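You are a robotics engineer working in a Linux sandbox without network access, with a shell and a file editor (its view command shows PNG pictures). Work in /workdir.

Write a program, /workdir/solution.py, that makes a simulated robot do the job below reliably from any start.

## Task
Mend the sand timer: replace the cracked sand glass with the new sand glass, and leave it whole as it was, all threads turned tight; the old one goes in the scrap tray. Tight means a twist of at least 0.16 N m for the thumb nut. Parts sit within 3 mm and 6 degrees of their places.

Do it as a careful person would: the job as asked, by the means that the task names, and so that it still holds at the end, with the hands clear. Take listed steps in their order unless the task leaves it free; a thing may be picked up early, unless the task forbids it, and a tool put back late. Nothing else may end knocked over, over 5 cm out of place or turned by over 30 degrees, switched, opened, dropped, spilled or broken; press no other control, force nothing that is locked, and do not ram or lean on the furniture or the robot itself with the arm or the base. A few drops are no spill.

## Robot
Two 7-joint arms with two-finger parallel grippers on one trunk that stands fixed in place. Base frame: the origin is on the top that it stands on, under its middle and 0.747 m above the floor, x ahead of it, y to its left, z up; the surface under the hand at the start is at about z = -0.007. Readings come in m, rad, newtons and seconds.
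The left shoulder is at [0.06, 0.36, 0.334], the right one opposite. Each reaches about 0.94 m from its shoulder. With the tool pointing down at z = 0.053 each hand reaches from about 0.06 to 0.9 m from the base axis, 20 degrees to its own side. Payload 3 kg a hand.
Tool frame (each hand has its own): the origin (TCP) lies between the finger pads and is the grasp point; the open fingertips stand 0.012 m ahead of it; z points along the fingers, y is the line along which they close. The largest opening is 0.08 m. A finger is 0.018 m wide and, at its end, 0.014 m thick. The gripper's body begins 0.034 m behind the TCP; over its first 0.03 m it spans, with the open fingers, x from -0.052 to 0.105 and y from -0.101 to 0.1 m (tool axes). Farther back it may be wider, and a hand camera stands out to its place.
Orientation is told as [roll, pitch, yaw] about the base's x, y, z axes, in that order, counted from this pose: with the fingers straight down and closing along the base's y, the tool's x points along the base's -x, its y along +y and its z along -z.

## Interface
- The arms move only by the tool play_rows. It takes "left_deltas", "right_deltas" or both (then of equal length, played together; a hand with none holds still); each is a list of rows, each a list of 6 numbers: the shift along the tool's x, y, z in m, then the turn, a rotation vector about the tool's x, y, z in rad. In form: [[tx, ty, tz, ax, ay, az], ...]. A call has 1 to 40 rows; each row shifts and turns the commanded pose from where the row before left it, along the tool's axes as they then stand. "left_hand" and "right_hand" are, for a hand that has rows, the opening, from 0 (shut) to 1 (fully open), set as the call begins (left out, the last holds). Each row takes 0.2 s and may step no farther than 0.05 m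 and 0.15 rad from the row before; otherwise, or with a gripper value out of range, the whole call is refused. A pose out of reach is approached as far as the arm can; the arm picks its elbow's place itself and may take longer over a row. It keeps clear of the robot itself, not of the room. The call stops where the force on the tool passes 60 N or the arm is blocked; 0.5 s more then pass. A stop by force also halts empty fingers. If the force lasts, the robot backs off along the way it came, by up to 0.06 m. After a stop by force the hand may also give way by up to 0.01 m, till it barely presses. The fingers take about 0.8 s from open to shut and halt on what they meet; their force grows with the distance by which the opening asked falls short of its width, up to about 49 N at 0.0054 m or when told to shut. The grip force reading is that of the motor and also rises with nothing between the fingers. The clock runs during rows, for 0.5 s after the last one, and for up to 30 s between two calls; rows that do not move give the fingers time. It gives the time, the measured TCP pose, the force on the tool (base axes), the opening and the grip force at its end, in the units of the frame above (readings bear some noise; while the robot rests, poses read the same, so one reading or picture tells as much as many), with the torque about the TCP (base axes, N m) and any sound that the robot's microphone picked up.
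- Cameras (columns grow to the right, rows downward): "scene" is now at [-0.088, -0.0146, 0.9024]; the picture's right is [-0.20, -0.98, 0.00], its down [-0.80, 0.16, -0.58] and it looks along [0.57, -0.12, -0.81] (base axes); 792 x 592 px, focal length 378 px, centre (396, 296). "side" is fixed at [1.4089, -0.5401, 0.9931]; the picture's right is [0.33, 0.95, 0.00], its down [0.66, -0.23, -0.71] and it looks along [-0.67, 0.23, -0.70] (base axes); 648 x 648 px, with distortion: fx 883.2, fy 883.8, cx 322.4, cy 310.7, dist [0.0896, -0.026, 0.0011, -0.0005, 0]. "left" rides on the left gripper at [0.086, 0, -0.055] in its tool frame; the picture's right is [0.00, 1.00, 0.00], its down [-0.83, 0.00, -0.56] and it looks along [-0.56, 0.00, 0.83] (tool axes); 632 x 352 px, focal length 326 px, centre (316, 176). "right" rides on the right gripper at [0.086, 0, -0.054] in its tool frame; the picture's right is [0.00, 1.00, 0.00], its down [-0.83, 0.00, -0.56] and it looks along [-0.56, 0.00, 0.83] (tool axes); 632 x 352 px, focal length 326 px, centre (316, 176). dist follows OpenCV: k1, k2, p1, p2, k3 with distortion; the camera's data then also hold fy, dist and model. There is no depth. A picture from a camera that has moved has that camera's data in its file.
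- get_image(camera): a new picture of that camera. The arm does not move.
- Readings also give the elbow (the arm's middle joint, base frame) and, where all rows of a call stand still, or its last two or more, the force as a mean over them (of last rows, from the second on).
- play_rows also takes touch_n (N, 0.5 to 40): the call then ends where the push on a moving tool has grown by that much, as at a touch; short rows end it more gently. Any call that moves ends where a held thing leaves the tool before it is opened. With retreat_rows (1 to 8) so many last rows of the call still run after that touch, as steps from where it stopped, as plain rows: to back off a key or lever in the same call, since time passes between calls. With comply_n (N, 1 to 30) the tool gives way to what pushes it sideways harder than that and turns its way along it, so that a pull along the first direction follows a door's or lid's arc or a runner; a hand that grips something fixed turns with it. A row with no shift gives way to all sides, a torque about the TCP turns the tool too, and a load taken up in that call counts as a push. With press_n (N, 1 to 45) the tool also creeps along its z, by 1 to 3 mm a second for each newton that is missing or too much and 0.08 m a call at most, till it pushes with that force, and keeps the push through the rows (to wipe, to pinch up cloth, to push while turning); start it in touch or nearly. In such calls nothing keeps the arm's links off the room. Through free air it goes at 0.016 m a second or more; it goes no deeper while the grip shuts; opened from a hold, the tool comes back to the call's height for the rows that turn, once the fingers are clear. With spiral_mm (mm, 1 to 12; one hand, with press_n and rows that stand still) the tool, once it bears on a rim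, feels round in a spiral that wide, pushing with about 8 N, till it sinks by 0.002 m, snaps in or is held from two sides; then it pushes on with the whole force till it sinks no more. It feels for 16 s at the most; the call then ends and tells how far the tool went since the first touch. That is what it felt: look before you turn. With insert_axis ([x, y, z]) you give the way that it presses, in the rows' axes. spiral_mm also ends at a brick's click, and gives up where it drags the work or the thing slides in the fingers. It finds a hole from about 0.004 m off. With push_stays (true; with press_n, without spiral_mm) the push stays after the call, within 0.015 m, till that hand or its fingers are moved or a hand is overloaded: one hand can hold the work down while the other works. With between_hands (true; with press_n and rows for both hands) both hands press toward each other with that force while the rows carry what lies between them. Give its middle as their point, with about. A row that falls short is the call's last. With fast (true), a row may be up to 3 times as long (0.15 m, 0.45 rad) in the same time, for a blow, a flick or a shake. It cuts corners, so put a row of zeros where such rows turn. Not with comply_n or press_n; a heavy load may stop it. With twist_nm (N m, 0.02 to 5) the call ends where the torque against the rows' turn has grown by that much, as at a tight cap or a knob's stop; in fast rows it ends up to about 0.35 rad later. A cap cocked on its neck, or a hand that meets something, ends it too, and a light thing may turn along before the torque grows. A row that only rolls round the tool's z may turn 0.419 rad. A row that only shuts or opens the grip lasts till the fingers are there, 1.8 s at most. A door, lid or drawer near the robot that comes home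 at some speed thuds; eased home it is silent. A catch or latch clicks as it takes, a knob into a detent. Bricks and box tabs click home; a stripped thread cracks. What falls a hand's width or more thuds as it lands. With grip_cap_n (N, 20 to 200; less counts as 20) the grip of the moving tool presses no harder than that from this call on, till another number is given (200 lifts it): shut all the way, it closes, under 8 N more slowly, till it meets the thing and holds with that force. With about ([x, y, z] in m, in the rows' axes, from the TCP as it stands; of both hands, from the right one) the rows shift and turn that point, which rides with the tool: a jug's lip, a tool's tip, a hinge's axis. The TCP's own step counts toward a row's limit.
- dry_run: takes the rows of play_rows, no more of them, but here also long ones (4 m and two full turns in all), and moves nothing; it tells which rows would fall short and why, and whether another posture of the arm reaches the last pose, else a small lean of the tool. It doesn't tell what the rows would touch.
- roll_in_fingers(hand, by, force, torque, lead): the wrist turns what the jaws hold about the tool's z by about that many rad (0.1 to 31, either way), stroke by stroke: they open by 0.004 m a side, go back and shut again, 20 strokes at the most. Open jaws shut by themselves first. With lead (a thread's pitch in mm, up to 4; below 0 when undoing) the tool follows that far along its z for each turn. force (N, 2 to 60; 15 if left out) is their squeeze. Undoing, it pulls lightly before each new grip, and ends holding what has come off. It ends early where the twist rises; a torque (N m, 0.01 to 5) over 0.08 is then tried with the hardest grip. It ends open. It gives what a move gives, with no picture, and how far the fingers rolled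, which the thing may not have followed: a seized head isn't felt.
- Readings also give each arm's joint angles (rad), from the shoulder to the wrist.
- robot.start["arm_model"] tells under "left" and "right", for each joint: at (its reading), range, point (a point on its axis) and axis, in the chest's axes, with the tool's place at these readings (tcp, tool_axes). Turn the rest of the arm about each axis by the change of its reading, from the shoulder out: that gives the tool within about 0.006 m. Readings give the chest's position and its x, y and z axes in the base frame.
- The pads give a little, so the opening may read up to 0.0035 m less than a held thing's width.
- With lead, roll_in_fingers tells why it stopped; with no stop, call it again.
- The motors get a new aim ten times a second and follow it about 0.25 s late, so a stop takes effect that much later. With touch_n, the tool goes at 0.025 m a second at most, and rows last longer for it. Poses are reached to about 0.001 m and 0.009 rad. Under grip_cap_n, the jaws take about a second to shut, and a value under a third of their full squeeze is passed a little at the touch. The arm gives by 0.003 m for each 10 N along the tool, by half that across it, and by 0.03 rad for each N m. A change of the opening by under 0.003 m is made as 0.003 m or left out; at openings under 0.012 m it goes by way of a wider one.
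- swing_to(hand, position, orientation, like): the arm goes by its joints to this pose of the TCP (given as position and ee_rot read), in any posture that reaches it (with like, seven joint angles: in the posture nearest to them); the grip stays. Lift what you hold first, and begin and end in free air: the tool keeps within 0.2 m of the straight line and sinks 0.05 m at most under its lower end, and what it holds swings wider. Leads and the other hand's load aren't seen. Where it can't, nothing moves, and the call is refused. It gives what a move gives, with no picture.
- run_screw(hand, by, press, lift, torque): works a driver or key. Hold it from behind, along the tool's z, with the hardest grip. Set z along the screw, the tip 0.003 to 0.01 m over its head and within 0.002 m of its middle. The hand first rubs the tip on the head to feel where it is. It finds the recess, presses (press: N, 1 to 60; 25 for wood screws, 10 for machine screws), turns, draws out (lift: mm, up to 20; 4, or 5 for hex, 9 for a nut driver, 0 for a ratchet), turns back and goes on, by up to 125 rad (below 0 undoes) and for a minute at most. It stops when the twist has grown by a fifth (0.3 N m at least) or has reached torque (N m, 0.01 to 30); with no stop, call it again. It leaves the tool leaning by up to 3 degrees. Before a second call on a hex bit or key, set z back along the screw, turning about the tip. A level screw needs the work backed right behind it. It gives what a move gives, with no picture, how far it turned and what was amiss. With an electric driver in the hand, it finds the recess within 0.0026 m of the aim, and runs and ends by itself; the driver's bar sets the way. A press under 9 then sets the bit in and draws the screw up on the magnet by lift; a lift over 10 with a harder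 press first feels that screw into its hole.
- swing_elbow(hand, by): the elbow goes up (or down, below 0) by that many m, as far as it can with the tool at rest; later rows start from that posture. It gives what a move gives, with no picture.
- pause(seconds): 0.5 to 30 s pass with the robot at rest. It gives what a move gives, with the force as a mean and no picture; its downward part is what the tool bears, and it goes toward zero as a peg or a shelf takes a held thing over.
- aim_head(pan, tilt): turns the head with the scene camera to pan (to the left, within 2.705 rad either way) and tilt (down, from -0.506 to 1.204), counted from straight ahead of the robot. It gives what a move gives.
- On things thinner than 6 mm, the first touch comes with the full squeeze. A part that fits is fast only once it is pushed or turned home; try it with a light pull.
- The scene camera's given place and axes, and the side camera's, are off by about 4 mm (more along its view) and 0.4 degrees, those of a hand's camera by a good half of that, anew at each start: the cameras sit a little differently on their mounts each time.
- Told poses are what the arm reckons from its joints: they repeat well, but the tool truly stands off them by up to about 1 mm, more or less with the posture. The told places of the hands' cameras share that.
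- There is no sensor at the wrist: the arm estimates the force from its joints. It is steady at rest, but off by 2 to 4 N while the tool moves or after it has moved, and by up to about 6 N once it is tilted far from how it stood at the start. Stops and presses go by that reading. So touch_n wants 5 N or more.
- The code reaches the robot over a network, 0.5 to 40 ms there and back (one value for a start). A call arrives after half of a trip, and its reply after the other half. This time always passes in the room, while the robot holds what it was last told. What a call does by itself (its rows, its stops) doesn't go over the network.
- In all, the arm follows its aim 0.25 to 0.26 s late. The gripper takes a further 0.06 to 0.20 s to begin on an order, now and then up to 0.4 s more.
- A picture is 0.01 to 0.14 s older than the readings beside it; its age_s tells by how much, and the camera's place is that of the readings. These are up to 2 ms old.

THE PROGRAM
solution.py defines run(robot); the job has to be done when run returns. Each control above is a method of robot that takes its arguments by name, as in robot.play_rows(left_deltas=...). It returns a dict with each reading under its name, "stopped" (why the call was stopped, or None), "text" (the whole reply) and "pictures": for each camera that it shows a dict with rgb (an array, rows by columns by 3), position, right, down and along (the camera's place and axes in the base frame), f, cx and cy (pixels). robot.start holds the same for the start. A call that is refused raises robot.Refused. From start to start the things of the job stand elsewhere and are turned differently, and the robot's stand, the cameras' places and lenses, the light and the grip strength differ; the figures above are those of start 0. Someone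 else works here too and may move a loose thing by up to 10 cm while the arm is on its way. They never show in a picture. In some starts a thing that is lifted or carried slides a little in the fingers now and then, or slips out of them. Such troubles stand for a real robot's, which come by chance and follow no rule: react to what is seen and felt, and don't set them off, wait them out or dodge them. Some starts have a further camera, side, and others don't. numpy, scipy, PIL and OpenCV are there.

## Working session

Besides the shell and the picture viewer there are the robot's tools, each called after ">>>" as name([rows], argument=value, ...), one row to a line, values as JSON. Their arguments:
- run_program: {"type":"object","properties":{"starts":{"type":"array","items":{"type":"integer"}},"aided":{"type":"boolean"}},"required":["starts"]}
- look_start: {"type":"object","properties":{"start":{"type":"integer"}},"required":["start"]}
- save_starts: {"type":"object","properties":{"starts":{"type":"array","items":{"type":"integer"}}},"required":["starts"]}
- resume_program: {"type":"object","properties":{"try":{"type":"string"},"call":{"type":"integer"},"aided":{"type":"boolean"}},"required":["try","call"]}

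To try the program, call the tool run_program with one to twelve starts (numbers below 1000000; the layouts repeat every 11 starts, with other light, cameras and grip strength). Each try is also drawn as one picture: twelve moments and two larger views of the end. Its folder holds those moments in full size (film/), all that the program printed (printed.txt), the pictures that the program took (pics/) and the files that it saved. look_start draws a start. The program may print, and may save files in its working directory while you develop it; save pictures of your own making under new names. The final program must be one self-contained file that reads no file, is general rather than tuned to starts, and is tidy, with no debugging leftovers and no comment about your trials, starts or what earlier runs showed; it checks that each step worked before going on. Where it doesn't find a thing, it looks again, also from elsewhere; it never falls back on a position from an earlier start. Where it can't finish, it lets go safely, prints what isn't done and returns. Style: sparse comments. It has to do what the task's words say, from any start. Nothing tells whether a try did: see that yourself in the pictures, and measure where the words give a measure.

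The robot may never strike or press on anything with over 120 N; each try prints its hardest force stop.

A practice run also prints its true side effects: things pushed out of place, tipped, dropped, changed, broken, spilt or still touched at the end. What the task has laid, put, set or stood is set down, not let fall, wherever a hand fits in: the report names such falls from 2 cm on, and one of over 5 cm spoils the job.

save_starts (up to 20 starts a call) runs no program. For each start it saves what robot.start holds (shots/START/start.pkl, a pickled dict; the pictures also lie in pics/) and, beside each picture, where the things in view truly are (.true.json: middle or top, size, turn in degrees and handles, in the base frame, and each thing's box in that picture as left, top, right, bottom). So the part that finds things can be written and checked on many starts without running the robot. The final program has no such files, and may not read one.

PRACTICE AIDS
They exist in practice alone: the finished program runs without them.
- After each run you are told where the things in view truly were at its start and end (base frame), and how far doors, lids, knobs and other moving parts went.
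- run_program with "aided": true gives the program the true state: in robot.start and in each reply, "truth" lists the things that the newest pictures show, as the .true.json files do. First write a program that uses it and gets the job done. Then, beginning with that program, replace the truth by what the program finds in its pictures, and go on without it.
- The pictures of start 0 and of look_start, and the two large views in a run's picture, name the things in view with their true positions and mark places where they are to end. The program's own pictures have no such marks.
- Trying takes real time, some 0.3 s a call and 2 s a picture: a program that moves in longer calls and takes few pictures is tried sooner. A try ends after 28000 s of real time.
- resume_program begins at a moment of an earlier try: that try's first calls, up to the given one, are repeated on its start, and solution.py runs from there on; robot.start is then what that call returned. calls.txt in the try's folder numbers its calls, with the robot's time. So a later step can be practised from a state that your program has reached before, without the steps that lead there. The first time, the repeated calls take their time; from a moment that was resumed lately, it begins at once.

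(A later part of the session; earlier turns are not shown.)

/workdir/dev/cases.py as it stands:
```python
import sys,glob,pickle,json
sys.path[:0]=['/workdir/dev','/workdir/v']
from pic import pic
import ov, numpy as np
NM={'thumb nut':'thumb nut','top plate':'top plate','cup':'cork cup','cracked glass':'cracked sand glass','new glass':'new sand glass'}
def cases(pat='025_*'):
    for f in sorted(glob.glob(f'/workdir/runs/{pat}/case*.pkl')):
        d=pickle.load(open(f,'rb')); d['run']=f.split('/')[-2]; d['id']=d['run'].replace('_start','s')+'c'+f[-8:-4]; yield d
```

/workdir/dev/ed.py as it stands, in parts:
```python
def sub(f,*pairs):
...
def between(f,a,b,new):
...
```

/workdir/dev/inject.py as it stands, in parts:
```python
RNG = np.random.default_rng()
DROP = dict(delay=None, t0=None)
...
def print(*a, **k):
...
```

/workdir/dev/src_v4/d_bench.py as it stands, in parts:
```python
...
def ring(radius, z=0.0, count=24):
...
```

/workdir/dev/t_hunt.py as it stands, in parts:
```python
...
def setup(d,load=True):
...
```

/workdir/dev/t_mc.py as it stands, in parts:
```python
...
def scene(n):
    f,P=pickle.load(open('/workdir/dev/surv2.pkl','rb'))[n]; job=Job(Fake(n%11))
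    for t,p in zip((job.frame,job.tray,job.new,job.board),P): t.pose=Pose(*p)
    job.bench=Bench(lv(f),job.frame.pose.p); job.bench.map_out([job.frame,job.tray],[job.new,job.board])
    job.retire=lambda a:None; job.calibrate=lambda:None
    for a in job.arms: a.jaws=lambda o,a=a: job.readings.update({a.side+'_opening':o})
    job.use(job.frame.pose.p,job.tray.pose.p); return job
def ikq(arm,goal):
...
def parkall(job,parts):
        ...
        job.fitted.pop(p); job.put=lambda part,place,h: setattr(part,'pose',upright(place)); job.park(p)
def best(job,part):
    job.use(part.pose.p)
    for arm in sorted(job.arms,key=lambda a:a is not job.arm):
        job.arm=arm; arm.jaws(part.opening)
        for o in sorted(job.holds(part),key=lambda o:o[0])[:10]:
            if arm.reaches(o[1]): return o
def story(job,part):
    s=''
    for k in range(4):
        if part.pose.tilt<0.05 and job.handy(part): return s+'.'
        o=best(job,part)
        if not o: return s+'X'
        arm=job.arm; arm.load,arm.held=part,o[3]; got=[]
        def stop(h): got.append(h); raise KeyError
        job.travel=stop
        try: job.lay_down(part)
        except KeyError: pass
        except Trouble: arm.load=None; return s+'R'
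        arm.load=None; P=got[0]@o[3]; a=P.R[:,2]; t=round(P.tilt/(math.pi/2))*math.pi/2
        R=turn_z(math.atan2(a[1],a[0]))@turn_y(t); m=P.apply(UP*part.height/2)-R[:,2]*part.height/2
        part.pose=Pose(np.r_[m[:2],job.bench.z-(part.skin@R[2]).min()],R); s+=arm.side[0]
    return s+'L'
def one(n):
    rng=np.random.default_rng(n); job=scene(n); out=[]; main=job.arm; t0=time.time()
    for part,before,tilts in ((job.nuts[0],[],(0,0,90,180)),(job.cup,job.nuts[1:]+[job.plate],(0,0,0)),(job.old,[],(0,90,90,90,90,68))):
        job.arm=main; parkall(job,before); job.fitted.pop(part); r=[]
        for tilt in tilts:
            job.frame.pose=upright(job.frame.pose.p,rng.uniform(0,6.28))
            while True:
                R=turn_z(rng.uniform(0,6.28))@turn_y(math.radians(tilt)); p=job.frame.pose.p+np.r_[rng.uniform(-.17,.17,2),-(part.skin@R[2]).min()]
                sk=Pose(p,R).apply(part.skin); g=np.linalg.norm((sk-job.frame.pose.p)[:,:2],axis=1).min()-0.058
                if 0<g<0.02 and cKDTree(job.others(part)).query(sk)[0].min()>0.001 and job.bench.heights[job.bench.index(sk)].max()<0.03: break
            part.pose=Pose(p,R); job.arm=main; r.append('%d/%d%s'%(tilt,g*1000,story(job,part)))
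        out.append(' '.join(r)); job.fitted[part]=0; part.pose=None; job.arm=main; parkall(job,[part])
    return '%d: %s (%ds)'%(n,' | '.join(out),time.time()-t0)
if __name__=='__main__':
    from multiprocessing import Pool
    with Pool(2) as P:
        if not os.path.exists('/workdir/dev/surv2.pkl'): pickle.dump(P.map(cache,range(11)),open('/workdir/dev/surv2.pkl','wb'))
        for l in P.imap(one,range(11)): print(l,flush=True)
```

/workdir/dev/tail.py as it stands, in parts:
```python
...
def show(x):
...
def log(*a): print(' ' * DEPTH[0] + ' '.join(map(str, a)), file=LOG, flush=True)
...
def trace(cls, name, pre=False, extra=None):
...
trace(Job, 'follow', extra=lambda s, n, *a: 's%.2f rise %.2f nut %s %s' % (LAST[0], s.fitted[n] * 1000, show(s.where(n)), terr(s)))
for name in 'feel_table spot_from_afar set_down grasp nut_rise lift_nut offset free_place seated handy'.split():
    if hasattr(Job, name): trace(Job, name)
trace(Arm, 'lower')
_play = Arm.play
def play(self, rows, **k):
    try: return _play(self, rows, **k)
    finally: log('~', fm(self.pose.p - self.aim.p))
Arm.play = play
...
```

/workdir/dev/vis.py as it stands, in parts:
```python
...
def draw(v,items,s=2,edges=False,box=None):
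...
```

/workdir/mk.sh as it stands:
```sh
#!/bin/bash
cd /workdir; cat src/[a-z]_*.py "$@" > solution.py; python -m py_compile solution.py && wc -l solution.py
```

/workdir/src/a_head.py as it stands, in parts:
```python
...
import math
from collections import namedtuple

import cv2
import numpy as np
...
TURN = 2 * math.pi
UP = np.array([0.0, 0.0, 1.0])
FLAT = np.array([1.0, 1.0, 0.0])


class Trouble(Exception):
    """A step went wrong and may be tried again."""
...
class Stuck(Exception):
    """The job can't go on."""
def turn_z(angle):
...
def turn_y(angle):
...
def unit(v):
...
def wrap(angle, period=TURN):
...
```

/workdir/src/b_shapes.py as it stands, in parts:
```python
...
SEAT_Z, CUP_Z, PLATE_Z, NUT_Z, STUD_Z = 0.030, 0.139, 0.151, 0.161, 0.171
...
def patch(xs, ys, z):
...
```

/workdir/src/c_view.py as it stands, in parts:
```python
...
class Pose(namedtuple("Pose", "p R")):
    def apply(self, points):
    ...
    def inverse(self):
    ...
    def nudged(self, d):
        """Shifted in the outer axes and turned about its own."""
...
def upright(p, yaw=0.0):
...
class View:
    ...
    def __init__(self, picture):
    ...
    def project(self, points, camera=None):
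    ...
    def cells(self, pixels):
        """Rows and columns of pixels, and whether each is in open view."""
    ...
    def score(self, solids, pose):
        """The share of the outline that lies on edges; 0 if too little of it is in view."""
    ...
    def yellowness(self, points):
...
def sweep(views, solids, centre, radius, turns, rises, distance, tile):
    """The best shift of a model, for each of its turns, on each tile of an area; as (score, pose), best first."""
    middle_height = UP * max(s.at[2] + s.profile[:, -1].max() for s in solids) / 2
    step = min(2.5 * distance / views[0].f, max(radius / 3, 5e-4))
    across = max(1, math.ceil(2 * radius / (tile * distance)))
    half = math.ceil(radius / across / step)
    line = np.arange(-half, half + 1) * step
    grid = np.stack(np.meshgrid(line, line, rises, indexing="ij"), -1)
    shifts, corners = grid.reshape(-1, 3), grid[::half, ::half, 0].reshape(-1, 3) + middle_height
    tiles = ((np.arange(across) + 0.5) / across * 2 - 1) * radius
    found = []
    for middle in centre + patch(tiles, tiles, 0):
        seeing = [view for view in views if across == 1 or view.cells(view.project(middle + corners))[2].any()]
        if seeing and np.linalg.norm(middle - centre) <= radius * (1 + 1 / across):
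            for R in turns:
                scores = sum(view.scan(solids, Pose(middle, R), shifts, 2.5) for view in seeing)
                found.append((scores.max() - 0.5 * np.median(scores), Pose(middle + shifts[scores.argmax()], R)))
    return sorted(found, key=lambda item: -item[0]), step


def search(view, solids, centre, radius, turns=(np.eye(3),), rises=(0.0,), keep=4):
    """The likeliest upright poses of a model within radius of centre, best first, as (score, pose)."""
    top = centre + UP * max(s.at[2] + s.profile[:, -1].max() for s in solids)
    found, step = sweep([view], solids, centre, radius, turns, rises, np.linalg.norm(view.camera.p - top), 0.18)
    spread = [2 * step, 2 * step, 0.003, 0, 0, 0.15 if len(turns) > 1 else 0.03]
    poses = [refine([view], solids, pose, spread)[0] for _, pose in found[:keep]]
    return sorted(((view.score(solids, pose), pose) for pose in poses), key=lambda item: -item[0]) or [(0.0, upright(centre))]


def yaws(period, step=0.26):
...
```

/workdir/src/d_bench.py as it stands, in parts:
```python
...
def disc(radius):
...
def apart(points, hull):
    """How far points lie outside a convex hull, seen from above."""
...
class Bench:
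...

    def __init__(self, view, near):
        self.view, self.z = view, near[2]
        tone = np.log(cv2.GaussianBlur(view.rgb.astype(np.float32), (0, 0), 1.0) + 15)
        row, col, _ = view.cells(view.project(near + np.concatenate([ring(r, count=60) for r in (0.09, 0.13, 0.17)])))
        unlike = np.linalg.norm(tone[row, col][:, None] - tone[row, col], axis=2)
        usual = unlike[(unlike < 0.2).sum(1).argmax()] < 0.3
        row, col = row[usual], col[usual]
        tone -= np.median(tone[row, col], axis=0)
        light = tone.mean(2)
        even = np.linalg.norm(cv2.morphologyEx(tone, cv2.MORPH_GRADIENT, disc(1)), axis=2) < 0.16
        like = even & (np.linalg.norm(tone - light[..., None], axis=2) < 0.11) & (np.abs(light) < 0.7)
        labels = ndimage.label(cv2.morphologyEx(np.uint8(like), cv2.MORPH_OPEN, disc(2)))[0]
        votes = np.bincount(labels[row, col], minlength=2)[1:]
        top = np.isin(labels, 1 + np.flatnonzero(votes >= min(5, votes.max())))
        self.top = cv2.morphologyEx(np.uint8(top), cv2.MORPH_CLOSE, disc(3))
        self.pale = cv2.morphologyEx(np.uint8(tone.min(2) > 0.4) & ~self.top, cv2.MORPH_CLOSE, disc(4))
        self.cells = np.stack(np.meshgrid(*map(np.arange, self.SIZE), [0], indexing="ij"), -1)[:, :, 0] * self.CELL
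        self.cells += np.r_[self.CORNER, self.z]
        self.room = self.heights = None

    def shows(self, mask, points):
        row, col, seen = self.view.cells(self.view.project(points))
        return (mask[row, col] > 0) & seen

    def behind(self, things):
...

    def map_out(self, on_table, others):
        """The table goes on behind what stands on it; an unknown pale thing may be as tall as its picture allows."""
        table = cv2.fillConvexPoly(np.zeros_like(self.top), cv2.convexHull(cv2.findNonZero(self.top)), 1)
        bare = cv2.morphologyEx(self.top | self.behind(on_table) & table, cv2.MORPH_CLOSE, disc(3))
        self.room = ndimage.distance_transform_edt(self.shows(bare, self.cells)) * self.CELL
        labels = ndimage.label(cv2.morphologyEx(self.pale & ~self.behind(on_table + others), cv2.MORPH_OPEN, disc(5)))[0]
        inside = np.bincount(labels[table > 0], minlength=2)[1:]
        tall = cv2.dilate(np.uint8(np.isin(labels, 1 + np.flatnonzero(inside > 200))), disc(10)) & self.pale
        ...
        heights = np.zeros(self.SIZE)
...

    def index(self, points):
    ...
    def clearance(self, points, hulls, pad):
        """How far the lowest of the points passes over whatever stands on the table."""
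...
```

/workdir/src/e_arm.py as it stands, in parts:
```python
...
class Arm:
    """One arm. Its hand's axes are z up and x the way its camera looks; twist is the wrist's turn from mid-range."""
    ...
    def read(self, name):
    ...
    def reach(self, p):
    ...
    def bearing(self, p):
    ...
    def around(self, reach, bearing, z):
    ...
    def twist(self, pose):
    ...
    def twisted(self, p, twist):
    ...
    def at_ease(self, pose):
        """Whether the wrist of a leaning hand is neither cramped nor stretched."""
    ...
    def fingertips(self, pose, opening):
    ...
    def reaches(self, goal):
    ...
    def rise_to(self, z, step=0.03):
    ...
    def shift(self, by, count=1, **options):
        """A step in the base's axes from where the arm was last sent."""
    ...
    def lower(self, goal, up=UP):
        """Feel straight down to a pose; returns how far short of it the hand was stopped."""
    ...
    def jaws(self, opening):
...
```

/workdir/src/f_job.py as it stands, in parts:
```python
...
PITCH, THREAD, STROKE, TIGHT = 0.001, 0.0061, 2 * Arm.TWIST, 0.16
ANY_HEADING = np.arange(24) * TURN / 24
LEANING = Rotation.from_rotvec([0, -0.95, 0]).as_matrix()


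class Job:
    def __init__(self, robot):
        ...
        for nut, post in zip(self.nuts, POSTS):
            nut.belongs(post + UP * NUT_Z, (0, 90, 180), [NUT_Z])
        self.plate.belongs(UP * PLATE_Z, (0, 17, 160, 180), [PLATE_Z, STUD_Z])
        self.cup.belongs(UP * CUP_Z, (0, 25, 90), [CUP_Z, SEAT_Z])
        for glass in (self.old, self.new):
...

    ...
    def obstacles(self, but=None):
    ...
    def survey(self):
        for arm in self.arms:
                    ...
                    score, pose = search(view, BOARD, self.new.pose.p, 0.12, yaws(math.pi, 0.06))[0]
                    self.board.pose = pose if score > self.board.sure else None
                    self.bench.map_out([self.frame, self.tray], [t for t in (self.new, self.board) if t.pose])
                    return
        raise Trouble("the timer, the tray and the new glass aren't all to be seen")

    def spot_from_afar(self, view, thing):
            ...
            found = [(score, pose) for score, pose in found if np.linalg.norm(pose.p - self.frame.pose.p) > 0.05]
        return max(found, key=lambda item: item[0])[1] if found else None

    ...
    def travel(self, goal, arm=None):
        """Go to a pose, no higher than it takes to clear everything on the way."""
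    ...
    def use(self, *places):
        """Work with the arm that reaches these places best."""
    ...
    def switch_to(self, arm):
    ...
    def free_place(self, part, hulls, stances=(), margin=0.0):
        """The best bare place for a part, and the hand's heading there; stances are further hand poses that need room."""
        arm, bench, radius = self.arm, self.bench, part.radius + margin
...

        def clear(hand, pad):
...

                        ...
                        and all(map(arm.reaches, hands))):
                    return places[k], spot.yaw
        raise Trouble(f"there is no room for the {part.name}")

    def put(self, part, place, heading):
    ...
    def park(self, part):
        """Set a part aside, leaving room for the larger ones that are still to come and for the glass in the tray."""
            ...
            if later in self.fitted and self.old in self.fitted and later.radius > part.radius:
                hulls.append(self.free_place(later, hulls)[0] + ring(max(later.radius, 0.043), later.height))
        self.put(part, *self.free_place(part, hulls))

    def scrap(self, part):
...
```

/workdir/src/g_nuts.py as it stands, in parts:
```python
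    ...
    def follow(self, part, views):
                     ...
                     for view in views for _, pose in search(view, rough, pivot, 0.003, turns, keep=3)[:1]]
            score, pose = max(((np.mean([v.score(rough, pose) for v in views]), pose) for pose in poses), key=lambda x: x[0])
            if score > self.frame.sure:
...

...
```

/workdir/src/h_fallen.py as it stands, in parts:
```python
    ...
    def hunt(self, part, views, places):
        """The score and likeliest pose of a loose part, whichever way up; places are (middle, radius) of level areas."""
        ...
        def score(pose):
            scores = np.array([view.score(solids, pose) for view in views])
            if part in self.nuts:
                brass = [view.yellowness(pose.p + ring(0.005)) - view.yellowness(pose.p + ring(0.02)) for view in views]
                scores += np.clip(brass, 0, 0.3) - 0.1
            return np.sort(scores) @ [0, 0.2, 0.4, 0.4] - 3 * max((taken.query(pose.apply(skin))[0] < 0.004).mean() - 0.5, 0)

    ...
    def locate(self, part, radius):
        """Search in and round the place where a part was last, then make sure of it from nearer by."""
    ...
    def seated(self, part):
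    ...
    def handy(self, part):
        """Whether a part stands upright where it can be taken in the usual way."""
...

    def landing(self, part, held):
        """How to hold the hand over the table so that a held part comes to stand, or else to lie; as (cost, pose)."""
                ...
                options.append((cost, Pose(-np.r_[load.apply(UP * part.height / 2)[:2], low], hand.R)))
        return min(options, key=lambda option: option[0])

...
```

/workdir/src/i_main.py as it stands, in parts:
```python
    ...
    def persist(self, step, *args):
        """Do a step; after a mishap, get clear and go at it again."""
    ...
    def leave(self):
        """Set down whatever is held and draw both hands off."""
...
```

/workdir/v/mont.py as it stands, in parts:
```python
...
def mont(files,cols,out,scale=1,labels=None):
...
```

```bash
cd /workdir && cat > /tmp/e.py <<'EOF'
exec(open('/workdir/dev/ed.py').read())
between('h_fallen.py', "    def landing(", None, '''    def landings(self, part, held):
        """Hand poses over the table from which a held part comes to stand or lie, as (cost, pose, tilt), best first."""
        options, rests = [], np.radians([0, -90, 90, 180])
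        slack = np.maximum(0.6 * math.atan2(part.width, part.height), [0, 0.3, 0.3, 0])
        for lean in np.radians(range(-50, 80, 5)):
            hand = Pose(np.zeros(3), turn_y(lean))
            load = hand @ held
            foot = load.apply(part.skin)[:, 2].min()
            low = min(foot, self.arm.fingertips(hand, 0)[:, 2].min(), hand.apply(Arm.PALM)[:, 2].min() - 0.005)
            if foot - low < 0.013:
                off = (wrap(math.atan2(load.R[0, 2], load.R[2, 2]) - rests) / slack) ** 2
                costs = off + off ** 2 + [0, 2, 2.2, 4.5] + (0.3 if lean > 0 else 1) * lean ** 2 + 20 * (foot - low)
                options.append((costs, Pose(-np.r_[load.apply(UP * part.height / 2)[:2], low], hand.R)))
        return sorted((min(((costs[k], pose, rest) for costs, pose in options), key=FIRST) for k, rest in enumerate(rests)), key=FIRST)

    def holds(self, part, pose):
        """The ways to grip a part across its axis for which there is room, as (cost, hand's pose, width, part in the hand)."""
        arm, others, hulls = self.arm, self.others(part), self.obstacles(part)
        pose = Pose(pose.p, turn_z(math.atan2(*pose.R[1::-1, 2])) @ turn_y(pose.tilt))
        floor = np.clip(pose.apply(part.skin)[:, 2].min(), self.bench.z, self.bench.z + 0.014)
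        for height, width, slant in part.girths:
            for pitch in np.radians(range(-slant, slant + 1, 5)):
                hold = Pose(UP * height, turn_y(pitch)) @ upright(UP * 0.006)
                hands = [pose @ upright([0, 0, 0], heading) @ hold for heading in ANY_HEADING]
                hands = [hand for hand in hands if hand.tilt < 0.9 and abs(arm.twist(hand)) < Arm.TWIST]
                if not hands or arm.room(hold, width + 0.003, part.skin) < 0:
                    continue
                landing = self.landings(part, hold.inverse())[0][0]
                for hand in hands:
                    body = arm.body(hand)
                    room = min(arm.room(hand, width + ASTRIDE, others), body[:, 2].min() - floor,
                               4 * (arm.fingertips(hand, width + ASTRIDE)[:, 2].min() - floor + 0.002),
                               self.bench.clearance(body, [], 0) + 0.008,
                               self.bench.clearance(body[len(Arm.PALM):], hulls, 0.004))
                    again = sum(np.linalg.norm(hand.p - old.p) < 0.01 and np.abs(hand.R - old.R).max() < 0.4
                                for old in self.missed)
                    if room > -0.001:
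                        yield (landing + 0.5 * hand.tilt ** 2 + 600 * max(0.005 - room, 0) + 2.5 * (not arm.at_ease(hand))
                               + 0.05 * abs(arm.twist(hand)) + 2 * again), hand, width, hold.inverse()

    def best_hold(self, part, arms):
        """A nut is round enough to be gripped as if it stood, where there is no room to grip it as it lies."""
        middle = UP * part.height / 2
        for pose in [part.pose] + [upright(part.pose.apply(middle) - middle)] * (part in self.nuts):
            for arm in arms:
                self.switch_to(arm)
                for _, hand, width, held in sorted(self.holds(part, pose), key=FIRST)[:30]:
                    if arm.reaches(hand):
                        return hand, width, held
        raise Stuck(f"the {part.name} lies out of reach")

    def pick_up(self, part, arms):
        """Take a part however it lies, coming along the hand's axis from where the arm is in the clear."""
        hand, width, held = self.best_hold(part, arms)
        arm = self.arm
        arm.jaws(width + ASTRIDE)
        for distance in np.arange(0.04, 0.3, 0.02):
            ready = hand @ upright(UP * distance)
            if self.clearance(ready) > 0.01:
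                break
        self.travel(ready)
        if arm.lower(hand, hand.R[:, 2]) > 0.004 or abs(arm.jaws(0.0) - width) > 0.008:
            arm.jaws(width + ASTRIDE)
            self.missed.append(hand)
        else:
            arm.load, arm.held = part, held
        arm.shift(ready.p - hand.p, math.ceil(distance / 0.006))

    def lay_down(self, part):
        """Set a part down in a roomy place: upright if the hold on it allows, else lying ready for a hold that does."""
        arm, plans = self.arm, []
        for cost, stance, tilt in self.landings(part, arm.held):
            plans.append((cost + 0.5, [stance], tilt))
            if 1 < abs(tilt) < 2:
                across = Pose(np.array([-part.height / 4, 0, 0.025]), turn_y(-0.35))
                plans.append((cost, [stance, upright([0, 0, 0], math.pi * (tilt > 0)) @ across], tilt))
        plans.sort(key=FIRST)
        for cost, stances, tilt in plans:
            spot = self.free_place(part, self.obstacles(self.board), stances, abs(math.sin(tilt)) * part.height / 4)
            if spot and cost < plans[0][0] + 3:
                break
        else:
            raise Trouble(f"there is no room for the {part.name}")
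        hand = spot @ stances[0]
        self.travel(Pose(hand.p + UP * 0.045, hand.R))
        arm.lower(Pose(hand.p - UP * 0.004, hand.R))
        part.pose, arm.load = arm.pose @ arm.held, None
        arm.jaws(arm.read("opening") + 0.016)
        arm.shift(UP * 0.06, 6)

    def recover(self, part):
        """Find a part that has gone astray, and bring it to stand where it can be taken; the arms take turns at it."""
        for attempt in range(9):
            radius = 0.06 if self.arm.load else 0.2
            if self.arm.load:
                self.lay_down(part)
            part.pose = self.locate(part, radius)
            if part is self.old and part.pose.R[:, 2] @ turn_z(self.arm.bearing(part.pose.p)) @ [-0.2, 0, 1] < 0:
                part.pose = part.pose @ Pose(UP * part.height, turn_y(math.pi))
            if self.seated(part) or self.handy(part):
                part.astray = False
                return
            self.use(part.pose.p)
            self.pick_up(part, sorted(self.arms, key=lambda arm: arm is self.arm, reverse=attempt % 4 < 2))
        raise Stuck(f"the {part.name} can't be set upright")
''')
sub('a_head.py', ("from collections import namedtuple\n", "from collections import namedtuple\nfrom operator import itemgetter\n"), ("FLAT = np.array([1.0, 1.0, 0.0])\n", "FLAT = np.array([1.0, 1.0, 0.0])\nFIRST = itemgetter(0)\n"))
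sub('c_view.py', ("sorted(found, key=lambda item: -item[0]), step", "sorted(found, key=FIRST, reverse=True), step"), ("for pose in poses), key=lambda item: -item[0]) or", "for pose in poses), key=FIRST, reverse=True) or"))
sub('g_nuts.py', ("key=lambda x: x[0])", "key=FIRST)"), ("key=lambda option: option[0])", "key=FIRST)"))
sub('f_job.py', ("key=lambda item: item[0])", "key=FIRST)"),
("ANY_HEADING =", "ASTRIDE = 0.014\nANY_HEADING ="),
("[NUT_Z])\n", "[NUT_Z])\n            nut.girths += [(0.005, nut.width, 180), (0.015, nut.width, 180)]\n"),
("\"\"\"The best bare place for a part, and the hand's heading there; stances", "\"\"\"The best bare place for a part, turned as the hand is to be; stances"),
("""                    return places[k], spot.yaw
        raise Trouble(f"there is no room for the {part.name}")
""", """                    return spot
        return None
"""),
("""                hulls.append(self.free_place(later, hulls)[0] + ring(max(later.radius, 0.043), later.height))
        self.put(part, *self.free_place(part, hulls))
""", """                spot = self.free_place(later, hulls)
                hulls += [spot.p + ring(max(later.radius, 0.043), later.height)] if spot else []
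        spot = self.free_place(part, hulls) or self.free_place(part, self.obstacles())
        if not spot:
            raise Stuck(f"there is no room for the {part.name}")
        self.put(part, spot.p, spot.yaw)
"""),
("""                    self.board.pose = pose if score > self.board.sure else None
                    self.bench.map_out([self.frame, self.tray], [t for t in (self.new, self.board) if t.pose])
""", """                    self.board.pose = pose if score > self.board.sure else None
                    self.bench.map_out([self.frame, self.tray], self.new, self.board)
"""))
between('d_bench.py', "    def __init__(self, view, near):", "        self.cells = np.stack", '''    def __init__(self, view, near):
        self.view, self.z = view, near[2]
        self.top, tone = self.plain(near + np.concatenate([ring(r, count=60) for r in (0.09, 0.13, 0.17)]))
        self.pale = cv2.morphologyEx(np.uint8(tone.min(2) > 0.4) & ~self.top, cv2.MORPH_CLOSE, disc(4))
''')
sub('d_bench.py', ("    def shows(self", '''    def plain(self, points):
        """The even surface on which most of the points lie, as a mask, and the picture's tones relative to it."""
        tone = np.log(cv2.GaussianBlur(self.view.rgb.astype(np.float32), (0, 0), 1.0) + 15)
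        row, col, _ = self.view.cells(self.view.project(points))
        unlike = np.linalg.norm(tone[row, col][:, None] - tone[row, col], axis=2)
        usual = unlike[(unlike < 0.2).sum(1).argmax()] < 0.3
        row, col = row[usual], col[usual]
        tone -= np.median(tone[row, col], axis=0)
        light = tone.mean(2)
        even = np.linalg.norm(cv2.morphologyEx(tone, cv2.MORPH_GRADIENT, disc(1)), axis=2) < 0.16
        like = even & (np.linalg.norm(tone - light[..., None], axis=2) < 0.11) & (np.abs(light) < 0.7)
        labels = ndimage.label(cv2.morphologyEx(np.uint8(like), cv2.MORPH_OPEN, disc(2)))[0]
        votes = np.bincount(labels[row, col], minlength=2)[1:]
        mask = np.isin(labels, 1 + np.flatnonzero(votes >= min(5, votes.max())))
        return cv2.morphologyEx(np.uint8(mask), cv2.MORPH_CLOSE, disc(3)), tone

    def shows(self'''),
("def map_out(self, on_table, others):", "def map_out(self, on_table, spare, board):"),
("""        self.room = ndimage""", """        others = [spare, board] if board.pose else [spare]
        if board.pose:
            floor = board.pose.apply(patch(np.linspace(-0.085, 0.085, 10), np.linspace(-0.115, 0.115, 12), 0.008))
            inside = cv2.fillConvexPoly(np.zeros_like(bare), cv2.convexHull(np.int32(self.view.project(floor))), 1)
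            bare |= (self.plain(floor)[0] | self.behind([spare])) & inside
        self.room = ndimage"""))
s=open('/workdir/dev/t_mc.py').read()
s=s.replace("map_out([job.frame,job.tray],[job.new,job.board])","map_out([job.frame,job.tray],job.new,job.board)")
s=s[:s.index("def best(job")]+'''def best(job,part,k):
    job.use(part.pose.p)
    try: return (0,)+job.best_hold(part,sorted(job.arms,key=lambda a:a is job.arm,reverse=k%4<2))
    except Stuck: return None
'''+s[s.index("def story"):]
s=s.replace("o=best(job,part)","o=best(job,part,k)").replace("for k in range(4):","for k in range(6):")
s=s[:s.index("def one(n)")]+'''def one(n):
    rng=np.random.default_rng(n+SEED); job=scene(n); out=[]; main=job.arm; t0=time.time(); job.put=lambda part,place,h: setattr(part,'pose',upright(place))
    for part,before,tilts in ((job.nuts[0],[],(0,0,90,90,180)),(job.cup,job.nuts[1:]+[job.plate],(0,0,0)),(job.old,[],(90,90,90,68)),(job.new,[],(90,90,90,68))):
        job.arm=main; parkall(job,before); job.fitted.pop(part,0); r=[]
        if part in (job.old,job.new): to=(job.tray if part is job.old else job.new).pose.p
        else: job.park(part); to=part.pose.p
        for tilt in tilts:
            job.frame.pose=upright(job.frame.pose.p,rng.uniform(0,6.28))
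            while True:
                R=turn_z(rng.uniform(0,6.28))@turn_y(math.radians(tilt)); p=job.frame.pose.p+np.r_[rng.uniform(-.2,.2,2),-(part.skin@R[2]).min()]
                sk=Pose(p,R).apply(part.skin); g=np.linalg.norm((sk-job.frame.pose.p)[:,:2],axis=1).min()-0.058
                if 0<g<0.025 and unit((sk.mean(0)-job.frame.pose.p)*FLAT)@unit((to-job.frame.pose.p)*FLAT)>0.6 and cKDTree(job.others(part)).query(sk)[0].min()>0.001 and job.bench.heights[job.bench.index(sk)].max()<0.03: break
            part.pose=Pose(p,R); job.arm=main; r.append('%d/%d%s'%(tilt,g*1000,story(job,part)))
        out.append(' '.join(r)); job.fitted[part]=0; part.pose=None; job.arm=main
        if part is job.old: job.fitted.pop(part); part.pose=job.tray.pose
        elif part is not job.new: parkall(job,[part])
    return '%d: %s (%ds)'%(n,' | '.join(out),time.time()-t0)
SEED=0
'''+s[s.index("if __name__"):]
open('/workdir/dev/t_mc.py','w').write(s)
EOF
python /tmp/e.py; export OMP_NUM_THREADS=1 OPENBLAS_NUM_THREADS=1; time timeout 570 python dev/t_mc.py
```

```text
0: 0/11X 0/21X 90/21ll. 90/15X 180/5X | 0/18r. 0/23r. 0/8r. | 90/12rrl. 90/5rrl. 90/19rrl. 68/18r. | 90/5rr. 90/8r. 90/14r. 68/10r. (46s)
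1: 0/21r. 0/6r. 90/11X 90/16X 180/9rr. | 0/8X 0/17X 0/22X | 90/2r. 90/24rr. 90/10rr. 68/15r. | 90/8rr. 90/16rr. 90/13rr. 68/8r. (39s)
2: 0/15r. 0/17r. 90/17r. 90/9r. 180/1X | 0/10r. 0/13r. 0/12r. | 90/3X 90/9ll. 90/7r. 68/7r. | 90/5ll. 90/3r. 90/9rr. 68/2ll. (24s)
3: 0/2r. 0/9r. 90/17rr. 90/23r. 180/4X | 0/12r. 0/16l. 0/8r. | 90/17rr. 90/2rr. 90/9rr. 68/8rr. | 90/10ll. 90/11rr. 90/17ll. 68/17l. (21s)
4: 0/2r. 0/16r. 90/5r. 90/8r. 180/23rr. | 0/12r. 0/6r. 0/13r. | 90/2X 90/10rr. 90/16rr. 68/19r. | 90/11r. 90/17ll. 90/3rr. 68/2r. (20s)
5: 0/24r. 0/23r. 90/13r. 90/2ll. 180/3rr. | 0/22X 0/23r. 0/11X | 90/22r. 90/22r. 90/19rr. 68/4rr. | 90/22r. 90/10rr. 90/0X 68/7rr. (30s)
6: 0/3X 0/10r. 90/10rr. 90/18rr. 180/16rr. | 0/13r. 0/1r. 0/0r. | 90/9r. 90/1r. 90/9r. 68/19r. | 90/19rrl. 90/2rl. 90/23rrrrl. 68/21rr. (52s)
7: 0/24rl. 0/16rl. 90/24r. 90/13r. 180/14rr. | 0/19r. 0/3l. 0/12r. | 90/9r. 90/14r. 90/15r. 68/21r. | 90/16l. 90/9l. 90/0ll. 68/13ll. (17s)
8: 0/17r. 0/11X 90/24r. 90/3X 180/1X | 0/2r. 0/24r. 0/19r. | 90/22rrl. 90/19rrlrrrL 90/24r. 68/17r. | 90/14r. 90/3r. 90/24rr. 68/21r. (53s)
9: 0/12r. 0/7r. 90/15r. 90/13X 180/7r. | 0/7r. 0/11r. 0/11r. | 90/13R 90/15r. 90/10X 68/14r. | 90/22r. 90/16r. 90/8rR 68/22l. (42s)
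10: 0/24r. 0/21r. 90/10r. 90/9r. 180/16ll. | 0/22l. 0/6r. 0/19l. | 90/16r. 90/7r. 90/12r. 68/7rr. | 90/1rr. 90/21l. 90/1rlr. 68/19rr. (41s)
real	3m32.683s
user	6m30.980s
sys	0m0.240s
```

```bash
cd /workdir && cat > /tmp/t.py <<'EOF'
exec(open('/workdir/dev/t_mc.py').read().split("if __name__")[0])
job=scene(0); rng=np.random.default_rng(0); E=[]
for k in range(150):
    arm=job.arms[k%2]; P=arm.twisted(arm.around(rng.uniform(.35,.65),-arm.sign*0.5,0.05),rng.uniform(-2,2)).nudged([0,0,0,0,rng.uniform(-.9,1.3),0])
    q,ok=ikq(arm,P)
    if not ok or not arm.at_ease(P): continue
    pose=arm.chest; pts=[]
    for point,axis,angle in zip(np.array(arm.links['point']),np.array(arm.links['axis']),q-arm.links['at']):
        pts.append(pose.apply(point)); R=Rotation.from_rotvec(axis*angle).as_matrix(); pose=pose@Pose(point-R@point,R)
    f=arm.body(P)[-60:].reshape(5,12,3)[2]
    E.append((np.linalg.norm(f[0]-pts[5]),np.linalg.norm(f[-1]-pts[3]),q[2],q[4],q[5],P.tilt))
E=np.array(E); print(len(E),np.percentile(E[:,:2],[0,50,90,100],axis=0).round(3).T); print(E[np.argsort(-E[:,0])[:4]].round(2))
def why(job,part):
    out=[]
    for arm in job.arms:
        job.arm=arm; others,hulls=job.others(part),job.obstacles(part); pose=upright(part.pose.p); floor=job.bench.z; B=[]
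        for h,width,sl in part.girths:
          for pitch in np.radians(range(-50,51,5)):
            for hd in ANY_HEADING:
                hand=pose@upright([0,0,0],hd)@Pose(UP*h,turn_y(pitch))@upright(UP*.006)
                if abs(arm.twist(hand))>Arm.TWIST: continue
                body=arm.body(hand); n=len(Arm.PALM)
                r=np.array([arm.room(hand,width+ASTRIDE,others),body[:,2].min()-floor,job.bench.clearance(body[:n],[],0)+.008,job.bench.clearance(body[n:-60],[],0)+.008,job.bench.clearance(body[-60:],[],0)+.008]+[min(max(apart(p[None],H)[0]-.004,p[2]-H[:,2].max()) for p in b for H in hulls[:1]) for b in (body[n:n+20],body[n+20:-60],body[-60:])])
                if r[1]>0: B.append((r.min(),r,math.degrees(pitch)))
        b=max(B,key=FIRST); out.append('%s re%.2f p%d %s'%(arm.side[0],arm.reach(pose.p),b[2],np.int32(b[1].clip(-1,.02)*1000)))
    print(*out)
for n in (0,1,8):
    job=scene(n); part=job.nuts[0]; job.fitted.pop(part); job.put=lambda part,place,h: setattr(part,'pose',upright(place)); job.park(part); d=unit((part.pose.p-job.frame.pose.p)*FLAT); print(n,d.round(2))
    for a in (-0.6,0,0.6):
        part.pose=upright(job.frame.pose.p+turn_z(a)@d*0.08); why(job,part)
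EOF
export OMP_NUM_THREADS=1 OPENBLAS_NUM_THREADS=1; time timeout 570 python /tmp/t.py
```

```text
135 [[0.058 0.068 0.109 0.193]
 [0.057 0.058 0.061 0.192]]
[[ 0.19  0.08 -0.11 -2.38  0.32  0.58]
 [ 0.19  0.08  0.19  2.37  0.28  0.63]
 [ 0.19  0.16 -0.   -2.11  1.17  1.26]
 [ 0.18  0.1   0.21  2.23  0.32  0.81]]
0 [-0.41  0.91  0.  ]
l re0.72 p-25 [ 0  0 20 20 20 20 20 20] r re0.48 p-25 [-3  0 20 20 20 13  9 20]
l re0.70 p-20 [ 6  7 20 20 20 12 20 20] r re0.44 p50 [ 4  0 20 20 20 20 20 20]
l re0.71 p-25 [-28   0 -25  20  20  -1  20  20] r re0.39 p50 [-10   0  20  20  20  20  17  19]
1 [ 0.68 -0.73  0.  ]
l re0.75 p40 [ -9  12 -13  20  20  20  12  -9] r re0.40 p50 [-12   0  20  20  20  20  20   0]
l re0.76 p-25 [ 0  0 20 20 20 20 18  8] r re0.45 p-25 [ 1  0 20  6 20 20 14 20]
l re0.74 p-20 [ 1 11 20 20 20  6  3  4] r re0.48 p-20 [ 2 11 20 20 20 10  3 20]
8 [ 0.3  -0.96  0.  ]
l re0.76 p40 [-16  12  16  20  20   0  -1 -15] r re0.41 p50 [-11   0  20  20  20  16   0   0]
l re0.79 p-25 [ 3  0 20 20 20 18 15  9] r re0.46 p-25 [ 3  0 20 20 20 20 14 20]
l re0.79 p-20 [11 11 20 20 20 12  9  4] r re0.50 p-20 [11 11 20 20 20 10  5 20]
real	1m5.581s
user	1m5.450s
sys	0m0.112s
```

```bash
cd /workdir && cat > /tmp/e.py <<'EOF'
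exec(open('/workdir/dev/ed.py').read())
between('h_fallen.py', "    def holds(", "    def lay_down", '''    def holds(self, part, cramped):
        """The ways to grip a part across its axis, best first. Where it is cramped, the hand may stand off to one side
        with the jaws wide open, and a nut is round enough to be gripped as if it stood."""
        arm, others, hulls = self.arm, self.others(part), self.obstacles(part)
        pose = Pose(part.pose.p, turn_z(math.atan2(*part.pose.R[1::-1, 2])) @ turn_y(part.pose.tilt))
        floor = np.clip(pose.apply(part.skin)[:, 2].min(), self.bench.z, self.bench.z + 0.014)
        if cramped and part in self.nuts:
            pose = upright(pose.apply(UP * part.height / 2) - UP * part.height / 2)

        def penalty(hand, opening):
            body = arm.body(hand)
            room = min(arm.room(hand, opening, others), body[:, 2].min() - floor,
                       4 * (arm.fingertips(hand, opening)[:, 2].min() - floor + 0.002),
                       self.bench.clearance(body, [], 0) + 0.008, self.bench.clearance(body[len(Arm.PALM):], hulls, 0.004))
            again = sum(np.linalg.norm(hand.p - old.p) < 0.01 and np.abs(hand.R - old.R).max() < 0.4 for old in self.missed)
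            return math.inf if room < -0.001 else (600 * max(0.005 - room, 0) + 2 * again + 2.5 * (not arm.at_ease(hand))
                                                   + 0.5 * hand.tilt ** 2 + 0.05 * abs(arm.twist(hand)))

        found = []
        for height, width, slant in part.girths:
            opening = Arm.SPAN if cramped else width + 0.014
            sides = np.unique(np.array([-1, 0, 1]) * ((opening - width) / 2 - 0.005) * cramped)
            for pitch in np.radians(range(-slant, slant + 1, 5)):
                grip = Pose(UP * height, turn_y(pitch)) @ upright(UP * 0.006)
                hands = [pose @ Pose(np.zeros(3), R) @ grip @ Pose(np.array([0, y, 0]), np.eye(3)) for R in yaws(TURN, 0.262) for y in sides]
                hands = [hand for hand in hands if hand.tilt < 0.9 and abs(arm.twist(hand)) < Arm.TWIST + 0.25 * cramped]
                if hands and arm.room(grip, width + 0.003, part.skin) > 0:
                    cost = self.landings(part, grip.inverse())[0][0]
                    found += [Hold(cost + penalty(hand, opening), hand, width, opening, grip.inverse()) for hand in hands]
        return sorted((hold for hold in found if hold.cost < math.inf), key=FIRST)

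    def best_hold(self, part, arms):
        for cramped in (False, True):
            for arm in arms:
                self.switch_to(arm)
                for hold in self.holds(part, cramped)[:30]:
                    if arm.reaches(hold.hand):
                        return hold
        raise Stuck(f"the {part.name} lies out of reach")

    def pick_up(self, part, hold):
        """Take a part however it lies, coming along the hand's axis from where the arm is in the clear."""
        arm, hand = self.arm, hold.hand
        arm.jaws(hold.opening)
        for distance in np.arange(0.04, 0.3, 0.02):
            ready = hand @ upright(UP * distance)
            if self.clearance(ready) > 0.01:
                break
        self.travel(ready)
        if arm.lower(hand, hand.R[:, 2]) > 0.004 or abs(arm.jaws(0.0) - hold.width) > 0.008:
            arm.jaws(hold.opening)
            self.missed.append(hand)
        else:
            arm.load, arm.held = part, hold.held
        arm.shift(ready.p - hand.p, math.ceil(distance / 0.006))

''')
sub('h_fallen.py', ("            self.pick_up(part, sorted(self.arms, key=lambda arm: arm is self.arm, reverse=attempt % 4 < 2))\n",
"            arms = sorted(self.arms, key=lambda arm: arm is self.arm, reverse=attempt % 4 < 2)\n            self.pick_up(part, self.best_hold(part, arms))\n"),
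("""            if part in self.nuts:
                brass = [view.yellowness(pose.p + ring(0.005)) - view.yellowness(pose.p + ring(0.02)) for view in views]
                scores += np.clip(brass, 0, 0.3) - 0.1
""", """            if part in self.nuts or part is self.cup:
                core, around = pose.p + ring(0.005), pose.p + ring(part.radius + 0.008)
                scores += np.clip([view.yellowness(core) - view.yellowness(around) for view in views], 0, 0.3) - 0.1
"""))
sub('f_job.py', ("ASTRIDE = 0.014\n", ""), ("LEANING = Rotation.from_rotvec([0, -0.95, 0]).as_matrix()\n", "LEANING = turn_y(-0.95)\nHold = namedtuple(\"Hold\", \"cost hand width opening held\")\n"))
s=open('/workdir/dev/t_mc.py').read()
s=s.replace("return (0,)+job.best_hold(","return job.best_hold(").replace("o[3]","o.held")
open('/workdir/dev/t_mc.py','w').write(s)
s=open('/workdir/dev/tail.py').read()
s=s.replace("offset free_place seated handy","offset seated handy").replace("trace(Arm, 'lower')","trace(Arm, 'lower')\n_fp = Job.free_place\ndef free_place(s, part, h, st=(), *a):\n    r = _fp(s, part, h, st, *a); log('= free_place', part.name, show(list(st)), show(r)); return r\nJob.free_place = free_place")
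open('/workdir/dev/tail.py','w').write(s)
EOF
python /tmp/e.py; cat > dev/m_full.py <<'EOF'
SEEN = set()
_carry = Job.carry
def carry(job, part, put, to):
    if (part, put.__name__) not in SEEN and not part.astray:
        SEEN.add((part, put.__name__)); DROP.pop('z', None)
        DROP.update(delay=RNG.uniform(1.5, 5) if RNG.random() < (0.6 if part in job.nuts else 1) else None, t0=None)
    try: return _carry(job, part, put, to)
    finally: DROP.update(delay=None)
Job.carry = carry
for _n in ('park', 'fit', 'scrap', 'start_nut'): getattr(Job, _n).__name__ = _n
EOF
export OMP_NUM_THREADS=1 OPENBLAS_NUM_THREADS=1; time timeout 300 python dev/t_hunt.py '025_*' cup plate
```

```text
25s12c0654 top p s0.78 far0.32 ev929/794 e1.2 t0/0 52s
25s12c0681 cup s0.96 far0.59 ev354/297 e1.1 t0/0 29s
25s12c0711 cup s1.03 far0.44 ev234/197 e1.5 t0/0 18s
25s17c0643 top p s0.70 far0.46 ev529/308 e2.2 t0/0 56s
25s17c0674 cup s1.05 far0.37 ev321/278 e1.7 t0/0 23s
25s17c0708 cup s1.07 far0.59 ev235/199 e1.8 t1/0 20s
25s2c0688 top p s0.76 far0.49 ev859/758 e1.5 t0/0 44s
25s2c0717 cup s0.98 far0.44 ev326/275 e1.4 t0/0 21s
25s2c0748 cup s0.99 far0.41 ev209/176 e2.1 t1/0 19s
25s5c0643 top p s0.75 far0.51 ev856/736 e1.2 t16/17 45s
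25s5c0671 cup s1.07 far0.35 ev358/308 e0.9 t0/0 21s
25s5c0705 cup s1.05 far0.53 ev343/293 e0.3 t0/0 21s
25s5c0740 cup s1.09 far0.43 ev352/231 e498.1 t179/-1 20s BAD n0
real	3m26.767s
user	6m17.344s
sys	0m16.776s
```

```bash
cd /workdir && cat > dev/t_show.py <<'EOF'
exec(open('/workdir/dev/t_hunt.py').read().split("if __name__")[0])
ims=[]
for d in cases(sys.argv[1]):
    if not any(a in d['id'] for a in sys.argv[2:]): continue
    job,part,views,c=setup(d); p=Pose(*d['found']) if d.get('found') else job.hunt(part,views,d['places'])[1]; m=p.apply(UP*part.height/2)
    t=min(c,key=lambda t:np.linalg.norm(m-t['centre'])) if c else None
    print(d['id'],[round(v.score(part.solids,p),2) for v in views],m.round(3),round(math.degrees(p.tilt)),t and (t['centre'],t['tilt']))
    for v in views:
        u=np.int32(v.project(np.array(t['centre']) if t else m)); r=min(170,int(max(part.height,2*part.radius)*0.62*v.f/np.linalg.norm(v.camera.p-m)+14)); s=max(1,200//r)
        u=np.clip(u,r,[632-r,352-r])
        ims.append(cv2.resize(draw(v,[] if 'raw' in sys.argv else [(part.solids,p)],s,False,(u[0]-r,u[1]-r,u[0]+r,u[1]+r)),(240,240)))
mont(ims,4,'/tmp/m.png',1,['']*99)
EOF
export OMP_NUM_THREADS=1 OPENBLAS_NUM_THREADS=1; python dev/t_show.py '025_start5' c0740 c0705 raw; cat runs/025_start5/printed.txt | tail -2
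```

```text
025s5c0705 [0.88, 0.86, 0.76, 0.76] [ 0.545 -0.223  0.14 ] 0 ([0.545, -0.223, 0.14], 0)
025s5c0740 [0.82, 0.86, 0.8, 0.96] [ 0.482 -0.126  0.001] 180 None
thumb n 2.3 r59 > r45 z177 t0; thumb n 3.4 r82 > r45 z177 t0; thumb n 2.9 r34 > r45 z177 t0; thumb n 3.2 r90 > r79 z10 t0; thumb n 4.2 r42 > r39 z171 t0; top pla 3.8 r180 > r147 z30 t17; cup 1.4 r0 > r1 z145 t0; cup 3.5 r16 > r1 z145 t0; cup unseen
cracked 3.7 r27 > r144 z26 t85; new gla 2.4 r266 > r311 z66 t0; done 817 calls 1140.9 s
```

View /tmp/m.png

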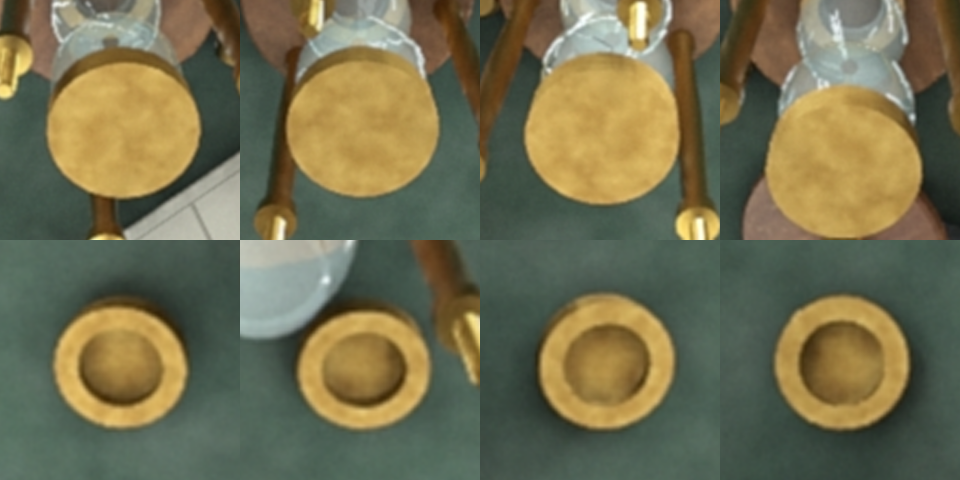

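```bash
cd /workdir && cat > dev/m_prof.py <<'EOF'
def main(job):
    job.survey(); job.persist(job.use, job.frame.pose.p, job.tray.pose.p); arm = job.arm
    p = np.array([0.46, -0.10, job.bench.z]); arm.jaws(0.03); out = []
    for deg in (-50, -40, -33, -27, -20, 0, 45, 52, 60, 70, 80, 90):
        hand = arm.twisted(p + UP * (0.11 if deg < -30 else 0.075), arm.sign * (0.785 if deg >= 0 else 2.2)).nudged([0, 0, 0, 0, math.radians(deg), 0])
        if not arm.reaches(Pose(p + UP * 0.06, hand.R)): out.append('%d:no' % deg); continue
        if job.clearance(Pose(p + UP * 0.04, hand.R)) < 0: out.append('%d:blocked' % deg); continue
        job.travel(hand); arm.lower(upright(p)); P = arm.pose
        out.append('%.1f:%.1f' % (math.copysign(math.degrees(P.tilt), deg), 1000 * (P.p[2] - p[2]))); arm.rise_to(p[2] + 0.12)
    print(*out); job.leave()
EOF
./mk.sh dev/tail.py dev/m_prof.py
```

```text
1806 solution.py
```

>>> run_program(starts=[2], aided=true)

```text
start 2: the program ran to its end; ended at 178 s after 96 calls; force stops 0; side effects: none; picture: runs/043_start2/film.png
truly, at the start (base frame, m): timer frame middle [0.363, 0.07, 0.081], turned 110.0 degrees; new sand glass middle [0.436, 0.281, 0.062], turned -157.0 degrees; top plate middle [0.363, 0.07, 0.159], turned 110.0 degrees; thumb nut middle [0.321, 0.055, 0.166], turned 110.0 degrees; thumb nut middle [0.398, 0.041, 0.166], turned 110.0 degrees; thumb nut middle [0.371, 0.114, 0.166], turned 110.0 degrees; cracked sand glass middle [0.363, 0.07, 0.084], turned 110.0 degrees; scrap tray top [0.39, -0.261, 0.0], turned 54.0 degrees; scrap tray middle [0.39, -0.261, 0.011], turned 54.0 degrees; spares board middle [0.472, 0.321, 0.003], turned 75.0 degrees
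truly, at the end (base frame, m): timer frame middle [0.371, 0.073, 0.081], turned 119.0 degrees; new sand glass middle [0.436, 0.281, 0.062], turned -157.0 degrees; top plate middle [0.371, 0.073, 0.159], turned 119.0 degrees; thumb nut middle [0.331, 0.051, 0.166], turned 119.0 degrees; thumb nut middle [0.409, 0.05, 0.166], turned 119.0 degrees; thumb nut middle [0.372, 0.118, 0.166], turned 119.0 degrees; cracked sand glass middle [0.37, 0.073, 0.084], turned 119.0 degrees; scrap tray top [0.39, -0.261, 0.0], turned 54.0 degrees; scrap tray middle [0.39, -0.261, 0.011], turned 54.0 degrees; timer leaflet middle [0.16, 0.023, 0.128], turned 86.0 degrees; polishing cloth middle [0.35, 0.616, 0.023], its own corners [[0.365, 0.6, -0.003], [0.334, 0.709, 0.004], [0.324, 0.558, 0.048], [0.322, 0.499, -0.003]], 19% lying open
-50:blocked -39.1:32.6 -33.0:14.8 -27:blocked -20:blocked 0.2:12.4 45.0:15.1 52.1:14.7 59.7:22.2 69.9:33.2 80.1:43.4 90:blocked
FAILED 96 177.8 Trouble("the right arm doesn't reach [ 0.58 -0.02  0.33]") ~~~~~~~~^^^^^^^^^^^^^^^^^^^
```

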